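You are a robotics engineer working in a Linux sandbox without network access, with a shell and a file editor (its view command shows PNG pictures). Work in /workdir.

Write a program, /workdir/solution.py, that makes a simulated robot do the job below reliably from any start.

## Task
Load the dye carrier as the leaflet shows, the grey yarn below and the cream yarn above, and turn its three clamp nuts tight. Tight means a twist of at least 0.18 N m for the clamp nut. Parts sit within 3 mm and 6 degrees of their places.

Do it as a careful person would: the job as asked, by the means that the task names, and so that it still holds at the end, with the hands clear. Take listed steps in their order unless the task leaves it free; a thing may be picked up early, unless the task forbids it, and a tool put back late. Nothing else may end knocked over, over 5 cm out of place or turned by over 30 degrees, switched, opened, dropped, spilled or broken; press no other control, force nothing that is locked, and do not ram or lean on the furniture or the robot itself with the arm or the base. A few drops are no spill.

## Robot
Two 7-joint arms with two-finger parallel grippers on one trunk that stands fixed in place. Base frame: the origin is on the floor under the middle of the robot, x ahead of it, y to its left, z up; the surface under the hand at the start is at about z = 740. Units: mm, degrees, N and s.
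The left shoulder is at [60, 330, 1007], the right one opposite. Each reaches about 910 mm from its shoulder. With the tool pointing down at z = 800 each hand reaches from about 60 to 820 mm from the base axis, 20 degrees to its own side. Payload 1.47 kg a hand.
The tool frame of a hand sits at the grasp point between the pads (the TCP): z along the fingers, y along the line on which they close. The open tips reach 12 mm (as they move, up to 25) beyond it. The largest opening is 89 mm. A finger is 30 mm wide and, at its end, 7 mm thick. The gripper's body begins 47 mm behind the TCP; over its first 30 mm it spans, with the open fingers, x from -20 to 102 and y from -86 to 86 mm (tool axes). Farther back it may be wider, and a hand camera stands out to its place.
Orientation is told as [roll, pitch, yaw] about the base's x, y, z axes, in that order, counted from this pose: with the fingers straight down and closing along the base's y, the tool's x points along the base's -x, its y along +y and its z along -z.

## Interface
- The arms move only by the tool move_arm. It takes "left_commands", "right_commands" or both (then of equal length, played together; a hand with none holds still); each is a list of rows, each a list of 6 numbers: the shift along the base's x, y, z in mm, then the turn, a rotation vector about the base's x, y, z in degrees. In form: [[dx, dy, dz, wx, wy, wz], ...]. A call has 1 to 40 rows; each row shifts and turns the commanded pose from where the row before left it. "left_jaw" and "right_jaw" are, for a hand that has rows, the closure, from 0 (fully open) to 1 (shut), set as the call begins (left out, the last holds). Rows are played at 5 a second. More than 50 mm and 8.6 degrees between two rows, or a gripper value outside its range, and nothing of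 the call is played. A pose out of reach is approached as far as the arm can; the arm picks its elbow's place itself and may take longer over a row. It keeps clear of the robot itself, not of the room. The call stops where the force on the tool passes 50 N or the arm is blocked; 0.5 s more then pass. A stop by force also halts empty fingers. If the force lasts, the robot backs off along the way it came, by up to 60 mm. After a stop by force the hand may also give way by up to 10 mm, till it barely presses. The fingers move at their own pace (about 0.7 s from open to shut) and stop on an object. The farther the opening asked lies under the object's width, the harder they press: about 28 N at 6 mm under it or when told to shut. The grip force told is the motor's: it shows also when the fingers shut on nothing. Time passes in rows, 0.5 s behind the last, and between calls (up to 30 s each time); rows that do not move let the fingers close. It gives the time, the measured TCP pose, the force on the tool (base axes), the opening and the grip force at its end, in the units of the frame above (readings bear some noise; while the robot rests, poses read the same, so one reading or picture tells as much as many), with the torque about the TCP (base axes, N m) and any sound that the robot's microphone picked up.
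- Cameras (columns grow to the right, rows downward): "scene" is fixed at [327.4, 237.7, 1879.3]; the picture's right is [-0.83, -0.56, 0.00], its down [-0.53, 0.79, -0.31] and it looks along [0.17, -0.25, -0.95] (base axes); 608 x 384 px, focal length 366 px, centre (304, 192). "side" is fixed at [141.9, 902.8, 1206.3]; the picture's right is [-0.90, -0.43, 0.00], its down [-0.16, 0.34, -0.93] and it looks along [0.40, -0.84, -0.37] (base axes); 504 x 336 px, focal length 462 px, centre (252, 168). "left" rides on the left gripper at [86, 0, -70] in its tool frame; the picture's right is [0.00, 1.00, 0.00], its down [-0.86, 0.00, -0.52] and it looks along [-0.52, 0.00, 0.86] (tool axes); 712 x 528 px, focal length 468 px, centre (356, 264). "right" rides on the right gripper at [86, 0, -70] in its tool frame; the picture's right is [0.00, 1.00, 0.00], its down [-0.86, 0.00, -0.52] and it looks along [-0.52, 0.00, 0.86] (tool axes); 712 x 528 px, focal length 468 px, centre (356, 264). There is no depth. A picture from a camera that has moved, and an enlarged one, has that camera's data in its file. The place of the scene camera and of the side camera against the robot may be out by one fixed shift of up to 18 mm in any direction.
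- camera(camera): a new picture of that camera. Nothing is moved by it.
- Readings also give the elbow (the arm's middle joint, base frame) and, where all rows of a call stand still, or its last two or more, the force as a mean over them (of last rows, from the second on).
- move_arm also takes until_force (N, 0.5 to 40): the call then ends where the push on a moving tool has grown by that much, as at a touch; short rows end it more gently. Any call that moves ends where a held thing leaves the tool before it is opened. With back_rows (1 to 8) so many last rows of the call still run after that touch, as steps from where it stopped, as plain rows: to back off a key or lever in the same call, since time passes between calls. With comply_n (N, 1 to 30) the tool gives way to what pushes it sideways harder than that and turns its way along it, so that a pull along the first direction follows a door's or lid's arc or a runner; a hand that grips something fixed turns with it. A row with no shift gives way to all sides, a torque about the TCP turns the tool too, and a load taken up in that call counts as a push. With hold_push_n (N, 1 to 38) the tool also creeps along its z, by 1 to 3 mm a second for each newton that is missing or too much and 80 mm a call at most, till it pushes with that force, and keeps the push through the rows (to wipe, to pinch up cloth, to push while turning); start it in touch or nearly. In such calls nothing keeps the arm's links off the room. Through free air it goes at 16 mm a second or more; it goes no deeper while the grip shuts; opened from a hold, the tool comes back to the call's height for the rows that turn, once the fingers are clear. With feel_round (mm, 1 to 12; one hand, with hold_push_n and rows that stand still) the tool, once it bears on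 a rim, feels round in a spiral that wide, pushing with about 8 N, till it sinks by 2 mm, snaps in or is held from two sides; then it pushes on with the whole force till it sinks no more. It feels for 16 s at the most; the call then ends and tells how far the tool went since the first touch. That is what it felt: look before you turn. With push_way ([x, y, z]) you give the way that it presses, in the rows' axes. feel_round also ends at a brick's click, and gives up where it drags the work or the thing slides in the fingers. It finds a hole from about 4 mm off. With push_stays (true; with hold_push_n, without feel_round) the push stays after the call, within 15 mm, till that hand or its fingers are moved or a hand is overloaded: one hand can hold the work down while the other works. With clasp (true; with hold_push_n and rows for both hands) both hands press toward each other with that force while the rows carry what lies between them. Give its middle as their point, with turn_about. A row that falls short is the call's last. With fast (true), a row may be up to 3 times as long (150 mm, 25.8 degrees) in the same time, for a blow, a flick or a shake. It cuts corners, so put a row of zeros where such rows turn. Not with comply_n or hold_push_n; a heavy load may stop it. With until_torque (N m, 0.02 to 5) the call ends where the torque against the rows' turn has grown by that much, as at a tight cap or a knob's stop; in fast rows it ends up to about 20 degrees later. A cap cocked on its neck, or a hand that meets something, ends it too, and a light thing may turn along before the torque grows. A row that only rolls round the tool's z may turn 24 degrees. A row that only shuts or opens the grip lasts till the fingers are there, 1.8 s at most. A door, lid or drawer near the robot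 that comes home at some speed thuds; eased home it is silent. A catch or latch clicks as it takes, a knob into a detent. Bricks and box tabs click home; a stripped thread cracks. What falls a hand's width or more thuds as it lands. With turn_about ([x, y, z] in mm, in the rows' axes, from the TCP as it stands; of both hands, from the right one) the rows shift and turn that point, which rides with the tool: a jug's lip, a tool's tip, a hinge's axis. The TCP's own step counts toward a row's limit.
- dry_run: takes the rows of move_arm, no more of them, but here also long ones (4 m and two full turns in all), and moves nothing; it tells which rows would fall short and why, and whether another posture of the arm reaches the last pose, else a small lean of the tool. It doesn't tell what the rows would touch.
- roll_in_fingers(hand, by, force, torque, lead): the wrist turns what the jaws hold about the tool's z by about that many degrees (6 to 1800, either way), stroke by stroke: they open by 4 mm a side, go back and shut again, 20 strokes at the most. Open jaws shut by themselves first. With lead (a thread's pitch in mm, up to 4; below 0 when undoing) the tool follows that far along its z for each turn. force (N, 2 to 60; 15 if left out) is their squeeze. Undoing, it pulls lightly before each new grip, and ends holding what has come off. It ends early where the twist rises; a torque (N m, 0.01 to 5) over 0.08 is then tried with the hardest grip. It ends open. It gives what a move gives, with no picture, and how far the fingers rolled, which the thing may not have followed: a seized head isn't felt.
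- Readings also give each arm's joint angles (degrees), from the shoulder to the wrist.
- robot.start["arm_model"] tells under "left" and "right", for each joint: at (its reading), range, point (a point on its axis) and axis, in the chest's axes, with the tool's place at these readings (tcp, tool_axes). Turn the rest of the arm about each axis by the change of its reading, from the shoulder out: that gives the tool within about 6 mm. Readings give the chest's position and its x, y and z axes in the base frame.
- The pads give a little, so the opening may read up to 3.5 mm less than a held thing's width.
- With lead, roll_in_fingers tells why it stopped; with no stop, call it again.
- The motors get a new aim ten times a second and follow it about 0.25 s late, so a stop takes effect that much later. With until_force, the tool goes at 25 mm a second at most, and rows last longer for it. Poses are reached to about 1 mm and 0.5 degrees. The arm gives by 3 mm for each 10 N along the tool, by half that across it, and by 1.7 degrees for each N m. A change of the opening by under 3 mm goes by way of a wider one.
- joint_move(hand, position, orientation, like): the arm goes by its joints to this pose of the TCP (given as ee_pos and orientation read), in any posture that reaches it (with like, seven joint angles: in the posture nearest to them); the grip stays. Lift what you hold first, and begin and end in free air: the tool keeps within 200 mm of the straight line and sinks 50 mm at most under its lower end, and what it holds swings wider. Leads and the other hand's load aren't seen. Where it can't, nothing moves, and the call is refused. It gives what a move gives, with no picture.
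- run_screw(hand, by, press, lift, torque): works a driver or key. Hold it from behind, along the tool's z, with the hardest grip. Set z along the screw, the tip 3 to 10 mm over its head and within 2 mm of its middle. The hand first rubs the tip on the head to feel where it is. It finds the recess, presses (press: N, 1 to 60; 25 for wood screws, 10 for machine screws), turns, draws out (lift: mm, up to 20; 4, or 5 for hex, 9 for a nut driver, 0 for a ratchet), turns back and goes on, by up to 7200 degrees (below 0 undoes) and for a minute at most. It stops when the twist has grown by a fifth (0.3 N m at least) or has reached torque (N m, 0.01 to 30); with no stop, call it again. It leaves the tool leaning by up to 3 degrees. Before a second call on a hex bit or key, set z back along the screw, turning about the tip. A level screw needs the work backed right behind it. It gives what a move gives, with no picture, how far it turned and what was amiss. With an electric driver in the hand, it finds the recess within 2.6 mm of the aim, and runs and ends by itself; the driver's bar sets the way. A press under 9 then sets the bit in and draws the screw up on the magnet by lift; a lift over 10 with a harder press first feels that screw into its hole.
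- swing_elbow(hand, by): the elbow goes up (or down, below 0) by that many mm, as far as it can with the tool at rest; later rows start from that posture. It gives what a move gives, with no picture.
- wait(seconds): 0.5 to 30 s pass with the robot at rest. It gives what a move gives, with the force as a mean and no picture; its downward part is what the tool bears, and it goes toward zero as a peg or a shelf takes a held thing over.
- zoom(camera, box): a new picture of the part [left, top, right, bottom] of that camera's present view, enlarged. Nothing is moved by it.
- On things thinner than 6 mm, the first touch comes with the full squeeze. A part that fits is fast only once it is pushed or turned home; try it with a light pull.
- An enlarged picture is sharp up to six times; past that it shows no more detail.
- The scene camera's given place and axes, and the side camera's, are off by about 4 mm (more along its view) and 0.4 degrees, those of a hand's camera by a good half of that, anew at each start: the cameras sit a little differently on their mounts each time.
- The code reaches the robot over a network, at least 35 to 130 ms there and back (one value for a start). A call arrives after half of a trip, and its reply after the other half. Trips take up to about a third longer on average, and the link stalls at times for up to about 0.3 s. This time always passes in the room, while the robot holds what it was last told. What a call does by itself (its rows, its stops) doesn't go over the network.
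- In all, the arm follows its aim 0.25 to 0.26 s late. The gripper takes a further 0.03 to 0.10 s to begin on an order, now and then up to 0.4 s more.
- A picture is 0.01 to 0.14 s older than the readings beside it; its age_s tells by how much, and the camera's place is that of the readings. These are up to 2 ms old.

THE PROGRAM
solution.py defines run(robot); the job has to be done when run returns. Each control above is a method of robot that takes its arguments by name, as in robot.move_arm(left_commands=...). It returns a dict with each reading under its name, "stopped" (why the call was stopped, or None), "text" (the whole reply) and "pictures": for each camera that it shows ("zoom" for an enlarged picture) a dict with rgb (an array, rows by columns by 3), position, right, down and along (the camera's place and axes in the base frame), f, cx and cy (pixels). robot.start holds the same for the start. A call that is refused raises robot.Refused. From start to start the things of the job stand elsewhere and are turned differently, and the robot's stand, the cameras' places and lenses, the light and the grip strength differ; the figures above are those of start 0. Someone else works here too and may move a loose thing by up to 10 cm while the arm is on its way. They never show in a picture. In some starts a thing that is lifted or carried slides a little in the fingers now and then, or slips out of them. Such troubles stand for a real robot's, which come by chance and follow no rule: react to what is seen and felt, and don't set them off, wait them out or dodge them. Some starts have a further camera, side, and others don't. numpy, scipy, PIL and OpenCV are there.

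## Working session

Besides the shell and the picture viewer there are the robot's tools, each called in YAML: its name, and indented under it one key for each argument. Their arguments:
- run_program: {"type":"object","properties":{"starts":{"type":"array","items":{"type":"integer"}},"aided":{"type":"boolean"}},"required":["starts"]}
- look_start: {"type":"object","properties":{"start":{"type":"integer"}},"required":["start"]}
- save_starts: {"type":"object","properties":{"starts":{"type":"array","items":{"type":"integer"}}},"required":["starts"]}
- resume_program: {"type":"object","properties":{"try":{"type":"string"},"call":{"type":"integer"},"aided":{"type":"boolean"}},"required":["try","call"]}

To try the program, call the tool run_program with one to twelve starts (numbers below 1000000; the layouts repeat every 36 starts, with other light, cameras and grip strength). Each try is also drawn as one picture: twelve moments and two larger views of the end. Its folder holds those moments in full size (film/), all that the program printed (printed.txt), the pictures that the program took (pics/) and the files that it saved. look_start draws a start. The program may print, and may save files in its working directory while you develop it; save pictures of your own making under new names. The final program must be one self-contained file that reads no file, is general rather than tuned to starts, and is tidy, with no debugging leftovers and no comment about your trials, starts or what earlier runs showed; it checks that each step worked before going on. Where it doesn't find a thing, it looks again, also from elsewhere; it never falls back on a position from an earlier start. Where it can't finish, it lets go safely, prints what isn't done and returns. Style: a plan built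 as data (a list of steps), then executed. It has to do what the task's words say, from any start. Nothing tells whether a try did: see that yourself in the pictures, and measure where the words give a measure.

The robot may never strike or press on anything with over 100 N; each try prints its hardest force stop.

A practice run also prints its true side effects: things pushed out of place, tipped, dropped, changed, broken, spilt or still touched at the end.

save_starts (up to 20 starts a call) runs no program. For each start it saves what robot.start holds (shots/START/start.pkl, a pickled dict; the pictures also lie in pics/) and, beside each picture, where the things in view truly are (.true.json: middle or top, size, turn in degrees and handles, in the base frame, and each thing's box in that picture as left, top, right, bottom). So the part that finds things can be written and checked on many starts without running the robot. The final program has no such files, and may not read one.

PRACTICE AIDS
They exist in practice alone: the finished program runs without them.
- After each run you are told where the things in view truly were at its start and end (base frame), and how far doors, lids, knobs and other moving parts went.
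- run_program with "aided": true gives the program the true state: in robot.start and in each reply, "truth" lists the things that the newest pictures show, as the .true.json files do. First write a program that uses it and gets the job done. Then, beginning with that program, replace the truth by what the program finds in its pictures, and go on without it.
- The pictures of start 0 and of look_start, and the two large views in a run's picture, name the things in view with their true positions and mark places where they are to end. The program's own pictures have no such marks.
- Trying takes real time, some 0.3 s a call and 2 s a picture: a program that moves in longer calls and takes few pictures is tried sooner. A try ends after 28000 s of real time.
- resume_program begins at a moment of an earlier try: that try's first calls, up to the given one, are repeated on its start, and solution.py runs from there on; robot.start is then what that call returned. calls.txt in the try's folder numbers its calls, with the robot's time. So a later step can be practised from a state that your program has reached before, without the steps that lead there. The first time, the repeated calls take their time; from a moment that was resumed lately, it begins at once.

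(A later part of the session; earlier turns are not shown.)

run_program:
  starts: [154,155,156,157,158,159,160,161,162,163,164,165]

```text
start 154: the program ran to its end; ended at 1375 s after 722 calls; force stops 0; side effects: none; picture: runs/032_start154/film.png
truly, at the start (base frame, mm): dye carrier middle [581.0, 72.0, 809.0], turned 80.0 degrees; grey yarn package middle [750.0, 333.0, 766.0], turned 103.0 degrees; grey yarn package middle [466.0, 107.0, 761.0], turned 21.0 degrees; grey yarn package middle [718.0, 170.0, 761.0], turned 177.0 degrees; cream yarn package middle [607.0, 351.0, 770.0], turned -35.0 degrees; cream yarn package middle [764.0, 497.0, 766.0], turned 95.0 degrees; cream yarn package middle [504.0, 567.0, 767.0], turned -138.0 degrees; steel seat middle [435.0, 231.0, 746.0], turned 13.0 degrees; red spacer middle [810.0, -252.0, 744.0], turned -155.0 degrees; steel seat middle [496.0, -143.0, 755.0], turned 146.0 degrees; red spacer middle [499.0, -237.0, 753.0], turned -52.0 degrees; steel seat middle [713.0, -4.0, 746.0], turned -97.0 degrees; red spacer middle [702.0, -440.0, 744.0], turned 92.0 degrees; clamp nut middle [777.0, 26.0, 750.0], turned 59.0 degrees; clamp nut middle [498.0, -392.0, 750.0], turned -33.0 degrees; clamp nut middle [598.0, -288.0, 759.0], turned -96.0 degrees
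truly, at the end (base frame, mm): dye carrier middle [580.0, 73.0, 809.0], turned 80.0 degrees; grey yarn package middle [595.0, 157.0, 798.0], turned 64.0 degrees; grey yarn package middle [564.0, -11.0, 798.0], turned 3.0 degrees; grey yarn package middle [579.0, 73.0, 798.0], turned 160.0 degrees; cream yarn package middle [564.0, -11.0, 849.0], turned -65.0 degrees; cream yarn package middle [595.0, 157.0, 849.0], turned 68.0 degrees; cream yarn package middle [579.0, 73.0, 849.0], turned 128.0 degrees; steel seat middle [595.0, 157.0, 770.0], turned 9.0 degrees; red spacer middle [595.0, 156.0, 823.0], turned -111.0 degrees; steel seat middle [579.0, 73.0, 770.0], turned 157.0 degrees; red spacer middle [580.0, 73.0, 823.0], turned -20.0 degrees; steel seat middle [564.0, -11.0, 770.0], turned -90.0 degrees; red spacer middle [564.0, -11.0, 823.0], turned 168.0 degrees; clamp nut middle [595.0, 156.0, 880.0], turned -101.0 degrees; clamp nut middle [580.0, 73.0, 880.0], turned -146.0 degrees; clamp nut middle [565.0, -11.0, 880.0], turned 131.0 degrees
Trouble with "put a steel seat on spindle 3": the left hand was stopped: stopped in row 15 (left hand): the held thing left the tool; th
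Trouble with "put a cream yarn package on spindle 2": the left hand was stopped: stopped in row 9 (left hand): the held thing left the tool; the
Nut 1 is tight at 0.32 N m.
Nut 2 is tight at 0.31 N m.
Nut 3 is tight at 0.36 N m.
Done.

start 155: the program ran to its end; ended at 1369 s after 693 calls; force stops 0; side effects: none; picture: runs/032_start155/film.png
truly, at the start (base frame, mm): dye carrier middle [450.0, 174.0, 809.0], turned 174.0 degrees; grey yarn package middle [527.0, 547.0, 770.0], turned -94.0 degrees; grey yarn package middle [350.0, 402.0, 768.0], turned 171.0 degrees; grey yarn package middle [373.0, 618.0, 761.0], turned -105.0 degrees; cream yarn package middle [354.0, 279.0, 761.0], turned -167.0 degrees; cream yarn package middle [657.0, 258.0, 761.0], turned 6.0 degrees; cream yarn package middle [737.0, 466.0, 761.0], turned -26.0 degrees; steel seat middle [599.0, 67.0, 746.0], turned 41.0 degrees; red spacer middle [636.0, 151.0, 744.0], turned 96.0 degrees; steel seat middle [557.0, -73.0, 755.0], turned 93.0 degrees; red spacer middle [537.0, -185.0, 753.0], turned -84.0 degrees; steel seat middle [559.0, -297.0, 755.0], turned -104.0 degrees; red spacer middle [376.0, -266.0, 753.0], turned -114.0 degrees; clamp nut middle [487.0, -369.0, 750.0], turned 106.0 degrees; clamp nut middle [467.0, 45.0, 750.0], turned -83.0 degrees; clamp nut middle [685.0, -238.0, 750.0], turned 53.0 degrees
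truly, at the end (base frame, mm): dye carrier middle [450.0, 175.0, 809.0], turned 173.0 degrees; grey yarn package middle [449.0, 175.0, 798.0], turned -134.0 degrees; grey yarn package middle [534.0, 165.0, 798.0], turned -65.0 degrees; grey yarn package middle [365.0, 185.0, 798.0], turned 176.0 degrees; cream yarn package middle [534.0, 165.0, 849.0], turned 46.0 degrees; cream yarn package middle [366.0, 186.0, 849.0], turned -12.0 degrees; cream yarn package middle [450.0, 174.0, 849.0], turned -54.0 degrees; steel seat middle [450.0, 175.0, 770.0], turned 59.0 degrees; red spacer middle [450.0, 175.0, 823.0], turned 92.0 degrees; steel seat middle [534.0, 165.0, 770.0], turned 116.0 degrees; red spacer middle [365.0, 185.0, 823.0], turned -48.0 degrees; steel seat middle [365.0, 185.0, 770.0], turned -47.0 degrees; red spacer middle [534.0, 165.0, 823.0], turned 14.0 degrees; clamp nut middle [450.0, 175.0, 880.0], turned -19.0 degrees; clamp nut middle [365.0, 185.0, 880.0], turned 95.0 degrees; clamp nut middle [534.0, 164.0, 880.0], turned -99.0 degrees
Trouble with "put a red spacer on spindle 3": the fingers did not close on the red spacer
Nut 1 is tight at 0.31 N m.
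Nut 2 is tight at 0.33 N m.
Nut 3 is tight at 0.30 N m.
Done.

start 156: the program ran to its end; ended at 1478 s after 774 calls; force stops 0; side effects: none; picture: runs/032_start156/film.png
truly, at the start (base frame, mm): dye carrier middle [502.0, 38.0, 809.0], turned -89.0 degrees; grey yarn package middle [661.0, 493.0, 761.0], turned 17.0 degrees; grey yarn package middle [452.0, 420.0, 770.0], turned 119.0 degrees; grey yarn package middle [683.0, 347.0, 761.0], turned -18.0 degrees; cream yarn package middle [333.0, 362.0, 767.0], turned -168.0 degrees; cream yarn package middle [356.0, 275.0, 770.0], turned -79.0 degrees; cream yarn package middle [615.0, 214.0, 766.0], turned 102.0 degrees; steel seat middle [612.0, -54.0, 746.0], turned 166.0 degrees; red spacer middle [602.0, 60.0, 744.0], turned 82.0 degrees; steel seat middle [639.0, -171.0, 755.0], turned 158.0 degrees; red spacer middle [360.0, -464.0, 744.0], turned 148.0 degrees; steel seat middle [425.0, -228.0, 755.0], turned 154.0 degrees; red spacer middle [357.0, -306.0, 753.0], turned -86.0 degrees; clamp nut middle [412.0, -20.0, 750.0], turned -114.0 degrees; clamp nut middle [538.0, -188.0, 759.0], turned -22.0 degrees; clamp nut middle [684.0, -411.0, 750.0], turned 79.0 degrees
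truly, at the end (base frame, mm): dye carrier middle [501.0, 38.0, 809.0], turned -89.0 degrees; grey yarn package middle [503.0, -48.0, 798.0], turned -34.0 degrees; grey yarn package middle [502.0, 37.0, 798.0], turned 75.0 degrees; grey yarn package middle [500.0, 123.0, 798.0], turned -46.0 degrees; cream yarn package middle [500.0, 123.0, 849.0], turned 117.0 degrees; cream yarn package middle [502.0, 37.0, 849.0], turned 131.0 degrees; cream yarn package middle [503.0, -48.0, 849.0], turned 68.0 degrees; steel seat middle [502.0, 38.0, 770.0], turned -178.0 degrees; red spacer middle [501.0, 37.0, 823.0], turned 75.0 degrees; steel seat middle [500.0, 122.0, 770.0], turned -173.0 degrees; red spacer middle [500.0, 122.0, 823.0], turned -144.0 degrees; steel seat middle [503.0, -48.0, 770.0], turned 178.0 degrees; red spacer middle [503.0, -48.0, 823.0], turned -65.0 degrees; clamp nut middle [500.0, 123.0, 880.0], turned -162.0 degrees; clamp nut middle [503.0, -47.0, 880.0], turned -166.0 degrees; clamp nut middle [501.0, 38.0, 880.0], turned -31.0 degrees
Trouble with "put a steel seat on spindle 2": the left hand was stopped: stopped in row 6 (left hand): the held thing left the tool; the
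Trouble with "put a red spacer on spindle 1": the left hand was stopped: stopped in row 7 (left hand): the held thing left the tool; the
Trouble with "put a red spacer on spindle 1": the fingers did not close on the red spacer
Nut 1 is tight at 0.31 N m.
Nut 2 is tight at 0.29 N m.
Nut 3 is tight at 0.33 N m.
Done.

start 157: the program ran to its end; ended at 1374 s after 688 calls; force stops 0; side effects: none; picture: runs/032_start157/film.png
truly, at the start (base frame, mm): dye carrier middle [631.0, -70.0, 809.0], turned -46.0 degrees; grey yarn package middle [586.0, 112.0, 761.0], turned -120.0 degrees; grey yarn package middle [434.0, 120.0, 761.0], turned -163.0 degrees; grey yarn package middle [394.0, 406.0, 766.0], turned 134.0 degrees; cream yarn package middle [714.0, 401.0, 768.0], turned 161.0 degrees; cream yarn package middle [523.0, 468.0, 761.0], turned 166.0 degrees; cream yarn package middle [433.0, 6.0, 761.0], turned -122.0 degrees; steel seat middle [386.0, -87.0, 746.0], turned -24.0 degrees; red spacer middle [414.0, -262.0, 753.0], turned 119.0 degrees; steel seat middle [715.0, -248.0, 746.0], turned -76.0 degrees; red spacer middle [792.0, -415.0, 744.0], turned 171.0 degrees; steel seat middle [466.0, -148.0, 746.0], turned -40.0 degrees; red spacer middle [746.0, -334.0, 744.0], turned -9.0 degrees; clamp nut middle [636.0, -361.0, 759.0], turned -176.0 degrees; clamp nut middle [525.0, -358.0, 759.0], turned 123.0 degrees; clamp nut middle [467.0, -437.0, 759.0], turned -111.0 degrees
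truly, at the end (base frame, mm): dye carrier middle [631.0, -71.0, 809.0], turned -46.0 degrees; grey yarn package middle [571.0, -9.0, 798.0], turned -127.0 degrees; grey yarn package middle [689.0, -132.0, 798.0], turned 163.0 degrees; grey yarn package middle [630.0, -71.0, 798.0], turned -41.0 degrees; cream yarn package middle [630.0, -70.0, 849.0], turned 119.0 degrees; cream yarn package middle [572.0, -9.0, 849.0], turned 124.0 degrees; cream yarn package middle [689.0, -132.0, 849.0], turned -155.0 degrees; steel seat middle [572.0, -9.0, 770.0], turned -34.0 degrees; red spacer middle [689.0, -132.0, 823.0], turned 120.0 degrees; red spacer middle [571.0, -9.0, 823.0], turned -135.0 degrees; steel seat middle [631.0, -71.0, 770.0], turned -40.0 degrees; red spacer middle [630.0, -71.0, 823.0], turned 19.0 degrees; clamp nut middle [689.0, -132.0, 880.0], turned 35.0 degrees; clamp nut middle [572.0, -9.0, 880.0], turned -9.0 degrees; clamp nut middle [631.0, -71.0, 880.0], turned 144.0 degrees; carrier parts board middle [525.0, -340.0, 744.0], turned -96.0 degrees
Nut 1 is tight at 0.33 N m.
Nut 2 is tight at 0.31 N m.
Nut 3 is tight at 0.33 N m.
Done.

start 158: the program ran to its end; ended at 1396 s after 721 calls; force stops 0; side effects: none; picture: runs/032_start158/film.png
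truly, at the start (base frame, mm): dye carrier middle [564.0, -80.0, 809.0], turned -77.0 degrees; grey yarn package middle [577.0, 239.0, 770.0], turned -24.0 degrees; grey yarn package middle [655.0, 125.0, 761.0], turned -6.0 degrees; grey yarn package middle [357.0, 248.0, 770.0], turned -155.0 degrees; cream yarn package middle [385.0, 77.0, 761.0], turned 170.0 degrees; cream yarn package middle [465.0, 174.0, 770.0], turned 106.0 degrees; cream yarn package middle [536.0, 399.0, 761.0], turned -7.0 degrees; steel seat middle [602.0, -362.0, 755.0], turned -1.0 degrees; red spacer middle [441.0, -579.0, 744.0], turned 162.0 degrees; steel seat middle [511.0, -424.0, 755.0], turned 136.0 degrees; red spacer middle [694.0, -570.0, 744.0], turned 98.0 degrees; steel seat middle [634.0, -302.0, 755.0], turned 165.0 degrees; red spacer middle [325.0, -464.0, 744.0], turned 24.0 degrees; clamp nut middle [514.0, -553.0, 750.0], turned 85.0 degrees; clamp nut middle [512.0, -268.0, 759.0], turned 45.0 degrees; clamp nut middle [435.0, -271.0, 759.0], turned -22.0 degrees
truly, at the end (base frame, mm): dye carrier middle [563.0, -80.0, 809.0], turned -77.0 degrees; grey yarn package middle [563.0, -80.0, 798.0], turned -60.0 degrees; grey yarn package middle [543.0, 3.0, 798.0], turned 0.0 degrees; grey yarn package middle [581.0, -163.0, 798.0], turned 159.0 degrees; cream yarn package middle [581.0, -163.0, 849.0], turned 136.0 degrees; cream yarn package middle [562.0, -80.0, 849.0], turned 87.0 degrees; cream yarn package middle [543.0, 3.0, 849.0], turned -47.0 degrees; steel seat middle [543.0, 3.0, 770.0], turned 36.0 degrees; red spacer middle [563.0, -80.0, 823.0], turned -144.0 degrees; steel seat middle [563.0, -80.0, 770.0], turned 178.0 degrees; red spacer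 middle [543.0, 3.0, 823.0], turned 152.0 degrees; steel seat middle [582.0, -163.0, 770.0], turned 159.0 degrees; red spacer middle [582.0, -162.0, 823.0], turned -46.0 degrees; clamp nut middle [582.0, -163.0, 880.0], turned -44.0 degrees; clamp nut middle [563.0, -80.0, 880.0], turned -101.0 degrees; clamp nut middle [544.0, 3.0, 880.0], turned -166.0 degrees
Trouble with "put a grey yarn package on spindle 2": the grey yarn package has slid in the fingers
Nut 1 is tight at 0.32 N m.
Nut 2 is tight at 0.32 N m.
Nut 3 is tight at 0.32 N m.
Done.

start 159: the program ran to its end; ended at 1397 s after 753 calls; force stops 0; side effects: none; picture: runs/032_start159/film.png
truly, at the start (base frame, mm): dye carrier middle [553.0, 57.0, 809.0], turned -85.0 degrees; grey yarn package middle [674.0, 338.0, 770.0], turned 73.0 degrees; grey yarn package middle [691.0, 167.0, 761.0], turned 113.0 degrees; grey yarn package middle [443.0, 213.0, 761.0], turned -91.0 degrees; cream yarn package middle [752.0, 336.0, 761.0], turned -92.0 degrees; cream yarn package middle [373.0, 358.0, 765.0], turned 156.0 degrees; cream yarn package middle [401.0, 573.0, 761.0], turned -78.0 degrees; steel seat middle [670.0, 37.0, 746.0], turned 132.0 degrees; red spacer middle [383.0, -349.0, 750.0], turned 147.0 degrees; steel seat middle [385.0, -162.0, 753.0], turned -55.0 degrees; red spacer middle [510.0, -189.0, 753.0], turned -75.0 degrees; steel seat middle [434.0, 38.0, 746.0], turned -91.0 degrees; red spacer middle [525.0, -379.0, 750.0], turned 94.0 degrees; clamp nut middle [763.0, 54.0, 750.0], turned -66.0 degrees; clamp nut middle [833.0, -154.0, 750.0], turned -35.0 degrees; clamp nut middle [657.0, -375.0, 756.0], turned 95.0 degrees
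truly, at the end (base frame, mm): dye carrier middle [554.0, 57.0, 809.0], turned -85.0 degrees; grey yarn package middle [555.0, 56.0, 798.0], turned 44.0 degrees; grey yarn package middle [547.0, 142.0, 798.0], turned 111.0 degrees; grey yarn package middle [562.0, -28.0, 798.0], turned -120.0 degrees; cream yarn package middle [547.0, 141.0, 849.0], turned -131.0 degrees; cream yarn package middle [555.0, 56.0, 849.0], turned -15.0 degrees; cream yarn package middle [561.0, -29.0, 849.0], turned -144.0 degrees; steel seat middle [554.0, 57.0, 770.0], turned 118.0 degrees; red spacer middle [547.0, 141.0, 823.0], turned -73.0 degrees; steel seat middle [547.0, 142.0, 770.0], turned -85.0 degrees; red spacer middle [554.0, 56.0, 823.0], turned -42.0 degrees; steel seat middle [561.0, -28.0, 770.0], turned -118.0 degrees; red spacer middle [561.0, -28.0, 823.0], turned -168.0 degrees; clamp nut middle [547.0, 141.0, 880.0], turned 130.0 degrees; clamp nut middle [561.0, -28.0, 880.0], turned 98.0 degrees; clamp nut middle [554.0, 57.0, 880.0], turned 14.0 degrees
Trouble with "put a red spacer on spindle 3": the right hand was stopped: stopped in row 11 (right hand): the held thing left the tool; 
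Trouble with "put a cream yarn package on spindle 2": the cream yarn package has slid in the fingers
Nut 1 is tight at 0.32 N m.
Nut 2 is tight at 0.30 N m.
Trouble with "put a clamp nut on spindle 3": the clamp nut has slid in the fingers
Nut 3 is tight at 0.30 N m.
Done.

start 160: the program ran to its end; ended at 1300 s after 671 calls; force stops 0; side effects: none; picture: runs/032_start160/film.png
truly, at the start (base frame, mm): dye carrier middle [561.0, 158.0, 809.0], turned 11.0 degrees; grey yarn package middle [461.0, 650.0, 761.0], turned -35.0 degrees; grey yarn package middle [630.0, 639.0, 761.0], turned -107.0 degrees; grey yarn package middle [421.0, 304.0, 761.0], turned 138.0 degrees; cream yarn package middle [592.0, 281.0, 761.0], turned -13.0 degrees; cream yarn package middle [673.0, 307.0, 761.0], turned -172.0 degrees; cream yarn package middle [550.0, 513.0, 770.0], turned -31.0 degrees; steel seat middle [715.0, -114.0, 746.0], turned 9.0 degrees; red spacer middle [547.0, -152.0, 753.0], turned 23.0 degrees; steel seat middle [552.0, 41.0, 746.0], turned -54.0 degrees; red spacer middle [405.0, 13.0, 744.0], turned 48.0 degrees; steel seat middle [548.0, -406.0, 746.0], turned 59.0 degrees; red spacer middle [649.0, -360.0, 744.0], turned -5.0 degrees; clamp nut middle [652.0, 27.0, 750.0], turned 152.0 degrees; clamp nut middle [736.0, 53.0, 750.0], turned -85.0 degrees; clamp nut middle [653.0, -296.0, 759.0], turned 93.0 degrees
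truly, at the end (base frame, mm): dye carrier middle [560.0, 159.0, 809.0], turned 12.0 degrees; grey yarn package middle [561.0, 159.0, 798.0], turned -89.0 degrees; grey yarn package middle [477.0, 142.0, 798.0], turned -161.0 degrees; grey yarn package middle [643.0, 177.0, 798.0], turned 122.0 degrees; cream yarn package middle [560.0, 159.0, 849.0], turned -29.0 degrees; cream yarn package middle [643.0, 177.0, 849.0], turned 174.0 degrees; cream yarn package middle [477.0, 142.0, 849.0], turned -83.0 degrees; steel seat middle [560.0, 159.0, 770.0], turned 50.0 degrees; red spacer middle [560.0, 159.0, 823.0], turned 61.0 degrees; steel seat middle [643.0, 177.0, 770.0], turned -42.0 degrees; red spacer middle [643.0, 177.0, 823.0], turned 83.0 degrees; steel seat middle [477.0, 141.0, 770.0], turned 120.0 degrees; red spacer middle [477.0, 141.0, 823.0], turned -33.0 degrees; clamp nut middle [560.0, 159.0, 880.0], turned -8.0 degrees; clamp nut middle [643.0, 177.0, 880.0], turned 119.0 degrees; clamp nut middle [477.0, 141.0, 880.0], turned -22.0 degrees
Trouble with "put a steel seat on spindle 1": the steel seat has slid in the fingers
Nut 1 is tight at 0.34 N m.
Nut 2 is tight at 0.33 N m.
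Nut 3 is tight at 0.29 N m.
Done.

start 161: the program ran to its end; ended at 1341 s after 687 calls; force stops 0; side effects: none; picture: runs/032_start161/film.png
truly, at the start (base frame, mm): dye carrier middle [596.0, 129.0, 809.0], turned -95.0 degrees; grey yarn package middle [639.0, 402.0, 770.0], turned -175.0 degrees; grey yarn package middle [433.0, 551.0, 761.0], turned -179.0 degrees; grey yarn package middle [383.0, 278.0, 766.0], turned -133.0 degrees; cream yarn package middle [537.0, 367.0, 770.0], turned 4.0 degrees; cream yarn package middle [712.0, 119.0, 761.0], turned -83.0 degrees; cream yarn package middle [481.0, 191.0, 761.0], turned -134.0 degrees; steel seat middle [536.0, -209.0, 755.0], turned 180.0 degrees; red spacer middle [429.0, 59.0, 744.0], turned -2.0 degrees; steel seat middle [755.0, -146.0, 746.0], turned 78.0 degrees; red spacer middle [707.0, 7.0, 744.0], turned 65.0 degrees; steel seat middle [720.0, -222.0, 746.0], turned -163.0 degrees; red spacer middle [581.0, -297.0, 753.0], turned -117.0 degrees; clamp nut middle [591.0, -67.0, 750.0], turned -107.0 degrees; clamp nut middle [481.0, -10.0, 750.0], turned -85.0 degrees; clamp nut middle [389.0, -117.0, 756.0], turned 104.0 degrees
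truly, at the end (base frame, mm): dye carrier middle [595.0, 129.0, 809.0], turned -95.0 degrees; grey yarn package middle [603.0, 213.0, 798.0], turned 156.0 degrees; grey yarn package middle [595.0, 129.0, 798.0], turned 130.0 degrees; grey yarn package middle [587.0, 44.0, 798.0], turned -165.0 degrees; cream yarn package middle [602.0, 213.0, 849.0], turned -11.0 degrees; cream yarn package middle [595.0, 129.0, 849.0], turned -88.0 degrees; cream yarn package middle [587.0, 44.0, 849.0], turned -153.0 degrees; steel seat middle [603.0, 214.0, 770.0], turned -154.0 degrees; red spacer middle [595.0, 129.0, 823.0], turned 19.0 degrees; steel seat middle [595.0, 129.0, 770.0], turned 112.0 degrees; red spacer middle [603.0, 213.0, 823.0], turned 74.0 degrees; steel seat middle [587.0, 44.0, 770.0], turned -151.0 degrees; red spacer middle [587.0, 44.0, 823.0], turned -87.0 degrees; clamp nut middle [587.0, 44.0, 880.0], turned 92.0 degrees; clamp nut middle [595.0, 129.0, 880.0], turned 125.0 degrees; clamp nut middle [603.0, 214.0, 880.0], turned -12.0 degrees
Nut 1 is tight at 0.30 N m.
Nut 2 is tight at 0.35 N m.
Nut 3 is tight at 0.32 N m.
Done.

start 162: the program ran to its end; ended at 1655 s after 844 calls; force stops 0; side effects: none; picture: runs/032_start162/film.png
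truly, at the start (base frame, mm): dye carrier middle [678.0, 165.0, 809.0], turned -2.0 degrees; grey yarn package middle [794.0, 471.0, 761.0], turned -58.0 degrees; grey yarn package middle [499.0, 280.0, 761.0], turned -126.0 degrees; grey yarn package middle [601.0, 283.0, 761.0], turned 32.0 degrees; cream yarn package middle [423.0, 463.0, 766.0], turned 12.0 degrees; cream yarn package middle [530.0, 588.0, 767.0], turned 52.0 degrees; cream yarn package middle [453.0, 142.0, 761.0], turned 137.0 degrees; steel seat middle [818.0, -214.0, 746.0], turned 0.0 degrees; red spacer middle [452.0, -28.0, 744.0], turned -29.0 degrees; steel seat middle [716.0, -344.0, 746.0], turned 174.0 degrees; red spacer middle [524.0, -264.0, 753.0], turned 2.0 degrees; steel seat middle [530.0, 61.0, 746.0], turned 177.0 degrees; red spacer middle [410.0, -327.0, 744.0], turned -174.0 degrees; clamp nut middle [664.0, 62.0, 750.0], turned 160.0 degrees; clamp nut middle [604.0, -18.0, 750.0], turned -39.0 degrees; clamp nut middle [769.0, 55.0, 750.0], turned 58.0 degrees
truly, at the end (base frame, mm): dye carrier middle [678.0, 165.0, 809.0], turned -2.0 degrees; grey yarn package middle [763.0, 163.0, 798.0], turned -86.0 degrees; grey yarn package middle [593.0, 168.0, 798.0], turned -149.0 degrees; grey yarn package middle [678.0, 165.0, 798.0], turned 16.0 degrees; cream yarn package middle [593.0, 168.0, 849.0], turned -28.0 degrees; cream yarn package middle [762.0, 163.0, 849.0], turned 2.0 degrees; cream yarn package middle [678.0, 165.0, 849.0], turned 148.0 degrees; steel seat middle [594.0, 169.0, 770.0], turned 34.0 degrees; red spacer middle [678.0, 165.0, 823.0], turned 2.0 degrees; steel seat middle [679.0, 165.0, 770.0], turned -140.0 degrees; red spacer middle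 [763.0, 162.0, 823.0], turned 71.0 degrees; steel seat middle [763.0, 162.0, 770.0], turned 177.0 degrees; red spacer middle [593.0, 169.0, 823.0], turned -179.0 degrees; clamp nut middle [678.0, 165.0, 880.0], turned 30.0 degrees; clamp nut middle [763.0, 162.0, 880.0], turned 99.0 degrees; clamp nut middle [593.0, 169.0, 880.0], turned 2.0 degrees
Trouble with "put a steel seat on spindle 1": the steel seat has slid in the fingers
Trouble with "put a steel seat on spindle 1": the steel seat is not seen on its spindle
Trouble with "put a grey yarn package on spindle 3": the left hand was stopped: stopped in row 8 (left hand): the held thing left the tool; the
Trouble with "put a cream yarn package on spindle 1": the right hand was stopped: stopped in row 12 (right hand): the arm was blocked (forearm o
Trouble with "put a clamp nut on spindle 1": the left hand was stopped: stopped in row 8 (left hand): the held thing left the tool; the
Nut 1 is tight at 0.32 N m.
Nut 2 is tight at 0.29 N m.
Trouble with "put a clamp nut on spindle 3": a clamp nut had fallen over
Trouble with "put a clamp nut on spindle 3": a clamp nut had fallen over
Nut 3 is tight at 0.30 N m.
Done.

start 163: the program ran to its end; ended at 1432 s after 739 calls; force stops 0; side effects: none; picture: runs/032_start163/film.png
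truly, at the start (base frame, mm): dye carrier middle [498.0, 63.0, 809.0], turned 114.0 degrees; grey yarn package middle [543.0, 372.0, 770.0], turned 96.0 degrees; grey yarn package middle [672.0, 53.0, 761.0], turned -9.0 degrees; grey yarn package middle [693.0, 221.0, 761.0], turned -94.0 degrees; cream yarn package middle [510.0, 264.0, 761.0], turned 77.0 degrees; cream yarn package middle [412.0, 292.0, 761.0], turned -40.0 degrees; cream yarn package middle [727.0, 453.0, 766.0], turned 57.0 degrees; steel seat middle [636.0, 145.0, 746.0], turned -78.0 degrees; red spacer middle [485.0, -149.0, 753.0], turned -113.0 degrees; steel seat middle [389.0, -126.0, 755.0], turned -65.0 degrees; red spacer middle [689.0, -50.0, 744.0], turned 179.0 degrees; steel seat middle [440.0, -416.0, 746.0], turned 136.0 degrees; red spacer middle [660.0, -142.0, 753.0], turned 159.0 degrees; clamp nut middle [597.0, -290.0, 759.0], turned -133.0 degrees; clamp nut middle [617.0, -404.0, 750.0], turned 55.0 degrees; clamp nut middle [700.0, -300.0, 750.0], turned 26.0 degrees
truly, at the end (base frame, mm): dye carrier middle [498.0, 63.0, 809.0], turned 114.0 degrees; grey yarn package middle [464.0, 140.0, 798.0], turned 66.0 degrees; grey yarn package middle [532.0, -14.0, 798.0], turned -16.0 degrees; grey yarn package middle [498.0, 63.0, 798.0], turned -112.0 degrees; cream yarn package middle [532.0, -15.0, 849.0], turned 59.0 degrees; cream yarn package middle [464.0, 140.0, 849.0], turned -58.0 degrees; cream yarn package middle [498.0, 63.0, 849.0], turned 14.0 degrees; steel seat middle [499.0, 63.0, 770.0], turned -104.0 degrees; red spacer middle [499.0, 63.0, 823.0], turned -96.0 degrees; steel seat middle [464.0, 141.0, 770.0], turned -63.0 degrees; red spacer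 middle [533.0, -14.0, 823.0], turned -173.0 degrees; steel seat middle [533.0, -15.0, 770.0], turned 169.0 degrees; red spacer middle [463.0, 141.0, 823.0], turned -168.0 degrees; clamp nut middle [463.0, 140.0, 880.0], turned 111.0 degrees; clamp nut middle [498.0, 63.0, 880.0], turned -48.0 degrees; clamp nut middle [533.0, -15.0, 880.0], turned -105.0 degrees
Nut 1 is tight at 0.31 N m.
Nut 2 is tight at 0.31 N m.
Nut 3 is tight at 0.32 N m.
Done.

start 164: the program ran to its end; ended at 1267 s after 639 calls; force stops 0; side effects: none; picture: runs/032_start164/film.png
truly, at the start (base frame, mm): dye carrier middle [581.0, 149.0, 809.0], turned -96.0 degrees; grey yarn package middle [724.0, 307.0, 761.0], turned -80.0 degrees; grey yarn package middle [450.0, 274.0, 761.0], turned -38.0 degrees; grey yarn package middle [597.0, 342.0, 767.0], turned -59.0 degrees; cream yarn package middle [654.0, 627.0, 761.0], turned 130.0 degrees; cream yarn package middle [452.0, 414.0, 770.0], turned -70.0 degrees; cream yarn package middle [643.0, 487.0, 770.0], turned 18.0 degrees; steel seat middle [440.0, -362.0, 746.0], turned -141.0 degrees; red spacer middle [441.0, 148.0, 744.0], turned 76.0 degrees; steel seat middle [470.0, 64.0, 746.0], turned 147.0 degrees; red spacer middle [727.0, -94.0, 744.0], turned 175.0 degrees; steel seat middle [637.0, -138.0, 755.0], turned 178.0 degrees; red spacer middle [522.0, -139.0, 753.0], turned -44.0 degrees; clamp nut middle [419.0, -27.0, 750.0], turned -167.0 degrees; clamp nut middle [574.0, -230.0, 759.0], turned -143.0 degrees; clamp nut middle [678.0, -22.0, 750.0], turned 80.0 degrees
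truly, at the end (base frame, mm): dye carrier middle [580.0, 149.0, 809.0], turned -96.0 degrees; grey yarn package middle [588.0, 234.0, 798.0], turned -61.0 degrees; grey yarn package middle [571.0, 65.0, 798.0], turned -56.0 degrees; grey yarn package middle [580.0, 150.0, 798.0], turned -98.0 degrees; cream yarn package middle [588.0, 234.0, 849.0], turned 90.0 degrees; cream yarn package middle [580.0, 149.0, 849.0], turned -96.0 degrees; cream yarn package middle [571.0, 65.0, 849.0], turned -24.0 degrees; steel seat middle [571.0, 64.0, 770.0], turned -99.0 degrees; red spacer middle [589.0, 234.0, 823.0], turned 86.0 degrees; steel seat middle [589.0, 234.0, 770.0], turned 163.0 degrees; red spacer middle [571.0, 64.0, 823.0], turned 173.0 degrees; steel seat middle [580.0, 149.0, 770.0], turned -167.0 degrees; red spacer middle [580.0, 149.0, 823.0], turned -10.0 degrees; clamp nut middle [589.0, 234.0, 880.0], turned 65.0 degrees; clamp nut middle [572.0, 65.0, 880.0], turned 77.0 degrees; clamp nut middle [580.0, 149.0, 880.0], turned -80.0 degrees
Trouble with "put a grey yarn package on spindle 3": the grey yarn package has slid in the fingers
Nut 1 is tight at 0.33 N m.
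Nut 2 is tight at 0.31 N m.
Nut 3 is tight at 0.31 N m.
Done.

start 165: the program ran to its end; ended at 1374 s after 699 calls; force stops 0; side effects: none; picture: runs/032_start165/film.png
truly, at the start (base frame, mm): dye carrier middle [604.0, 135.0, 809.0], turned -86.0 degrees; grey yarn package middle [646.0, 442.0, 770.0], turned 10.0 degrees; grey yarn package middle [486.0, 281.0, 761.0], turned 107.0 degrees; grey yarn package middle [464.0, 520.0, 770.0], turned -112.0 degrees; cream yarn package middle [568.0, 521.0, 770.0], turned 34.0 degrees; cream yarn package middle [596.0, 626.0, 761.0], turned 61.0 degrees; cream yarn package middle [633.0, 313.0, 761.0], turned 7.0 degrees; steel seat middle [640.0, -345.0, 746.0], turned 152.0 degrees; red spacer middle [502.0, 186.0, 744.0], turned -164.0 degrees; steel seat middle [686.0, -194.0, 755.0], turned -170.0 degrees; red spacer middle [709.0, 159.0, 744.0], turned -2.0 degrees; steel seat middle [647.0, -405.0, 746.0], turned 95.0 degrees; red spacer middle [621.0, -85.0, 753.0], turned -179.0 degrees; clamp nut middle [504.0, 22.0, 750.0], turned 158.0 degrees; clamp nut middle [430.0, 2.0, 750.0], turned 167.0 degrees; clamp nut middle [617.0, -262.0, 759.0], turned 104.0 degrees
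truly, at the end (base frame, mm): dye carrier middle [603.0, 135.0, 809.0], turned -86.0 degrees; grey yarn package middle [609.0, 51.0, 798.0], turned -32.0 degrees; grey yarn package middle [596.0, 220.0, 798.0], turned 90.0 degrees; grey yarn package middle [602.0, 136.0, 798.0], turned -150.0 degrees; cream yarn package middle [596.0, 220.0, 849.0], turned -5.0 degrees; cream yarn package middle [609.0, 51.0, 849.0], turned 8.0 degrees; cream yarn package middle [602.0, 136.0, 849.0], turned -56.0 degrees; steel seat middle [603.0, 135.0, 770.0], turned -171.0 degrees; red spacer middle [596.0, 220.0, 823.0], turned -34.0 degrees; steel seat middle [596.0, 220.0, 770.0], turned -135.0 degrees; red spacer middle [602.0, 135.0, 823.0], turned -4.0 degrees; steel seat middle [609.0, 50.0, 770.0], turned -179.0 degrees; red spacer middle [609.0, 50.0, 823.0], turned -127.0 degrees; clamp nut middle [596.0, 220.0, 880.0], turned 17.0 degrees; clamp nut middle [603.0, 135.0, 880.0], turned 19.0 degrees; clamp nut middle [609.0, 50.0, 880.0], turned -41.0 degrees
Trouble with "put a cream yarn package on spindle 1": a cream yarn package is not where it was
Nut 1 is tight at 0.33 N m.
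Nut 2 is tight at 0.30 N m.
Nut 3 is tight at 0.31 N m.
Done.
```

```bash
cd /workdir && ls runs | tail -20 && ls runs/032_start162 && grep -n -i "block" runs/032_start162/calls.txt | head; cat runs/032_start162/printed.txt | head -60
```

```text
029_start50
029_start51
029_start52
029_start53
029_start54
030_start51
031_start55
031_start56
032_start154
032_start155
032_start156
032_start157
032_start158
032_start159
032_start160
032_start161
032_start162
032_start163
032_start164
032_start165
calls.txt
film
film.png
pics
printed.txt
solution.py
Trouble with "put a steel seat on spindle 1": the steel seat has slid in the fingers
Trouble with "put a steel seat on spindle 1": the steel seat is not seen on its spindle
Trouble with "put a grey yarn package on spindle 3": the left hand was stopped: stopped in row 8 (left hand): the held thing left the tool; the
Trouble with "put a cream yarn package on spindle 1": the right hand was stopped: stopped in row 12 (right hand): the arm was blocked (forearm o
Trouble with "put a clamp nut on spindle 1": the left hand was stopped: stopped in row 8 (left hand): the held thing left the tool; the
Nut 1 is tight at 0.32 N m.
Nut 2 is tight at 0.29 N m.
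Trouble with "put a clamp nut on spindle 3": a clamp nut had fallen over
Trouble with "put a clamp nut on spindle 3": a clamp nut had fallen over
Nut 3 is tight at 0.30 N m.
Done.
```

```bash
cd /workdir && wc -l src/*.py && cmp solution.py solution_032.py && echo same
```

```text
  303 src/a_head.py
   77 src/b_view.py
  111 src/c_fit.py
  321 src/d_find.py
  334 src/e_hand.py
  183 src/f_plan.py
  436 src/g_job.py
 1765 total
same
```

```bash
cd /workdir && wc runs/032_start162/calls.txt && head -5 runs/032_start162/calls.txt | cut -c1-400; grep -n -i "stop" runs/032_start162/calls.txt | cut -c1-300 | head
```

```text
  844  3376 17613 runs/032_start162/calls.txt
1 1.8 s joint_move
2 3.4 s move_arm
3 4.8 s move_arm
4 6.2 s move_arm
5 7.5 s move_arm
```

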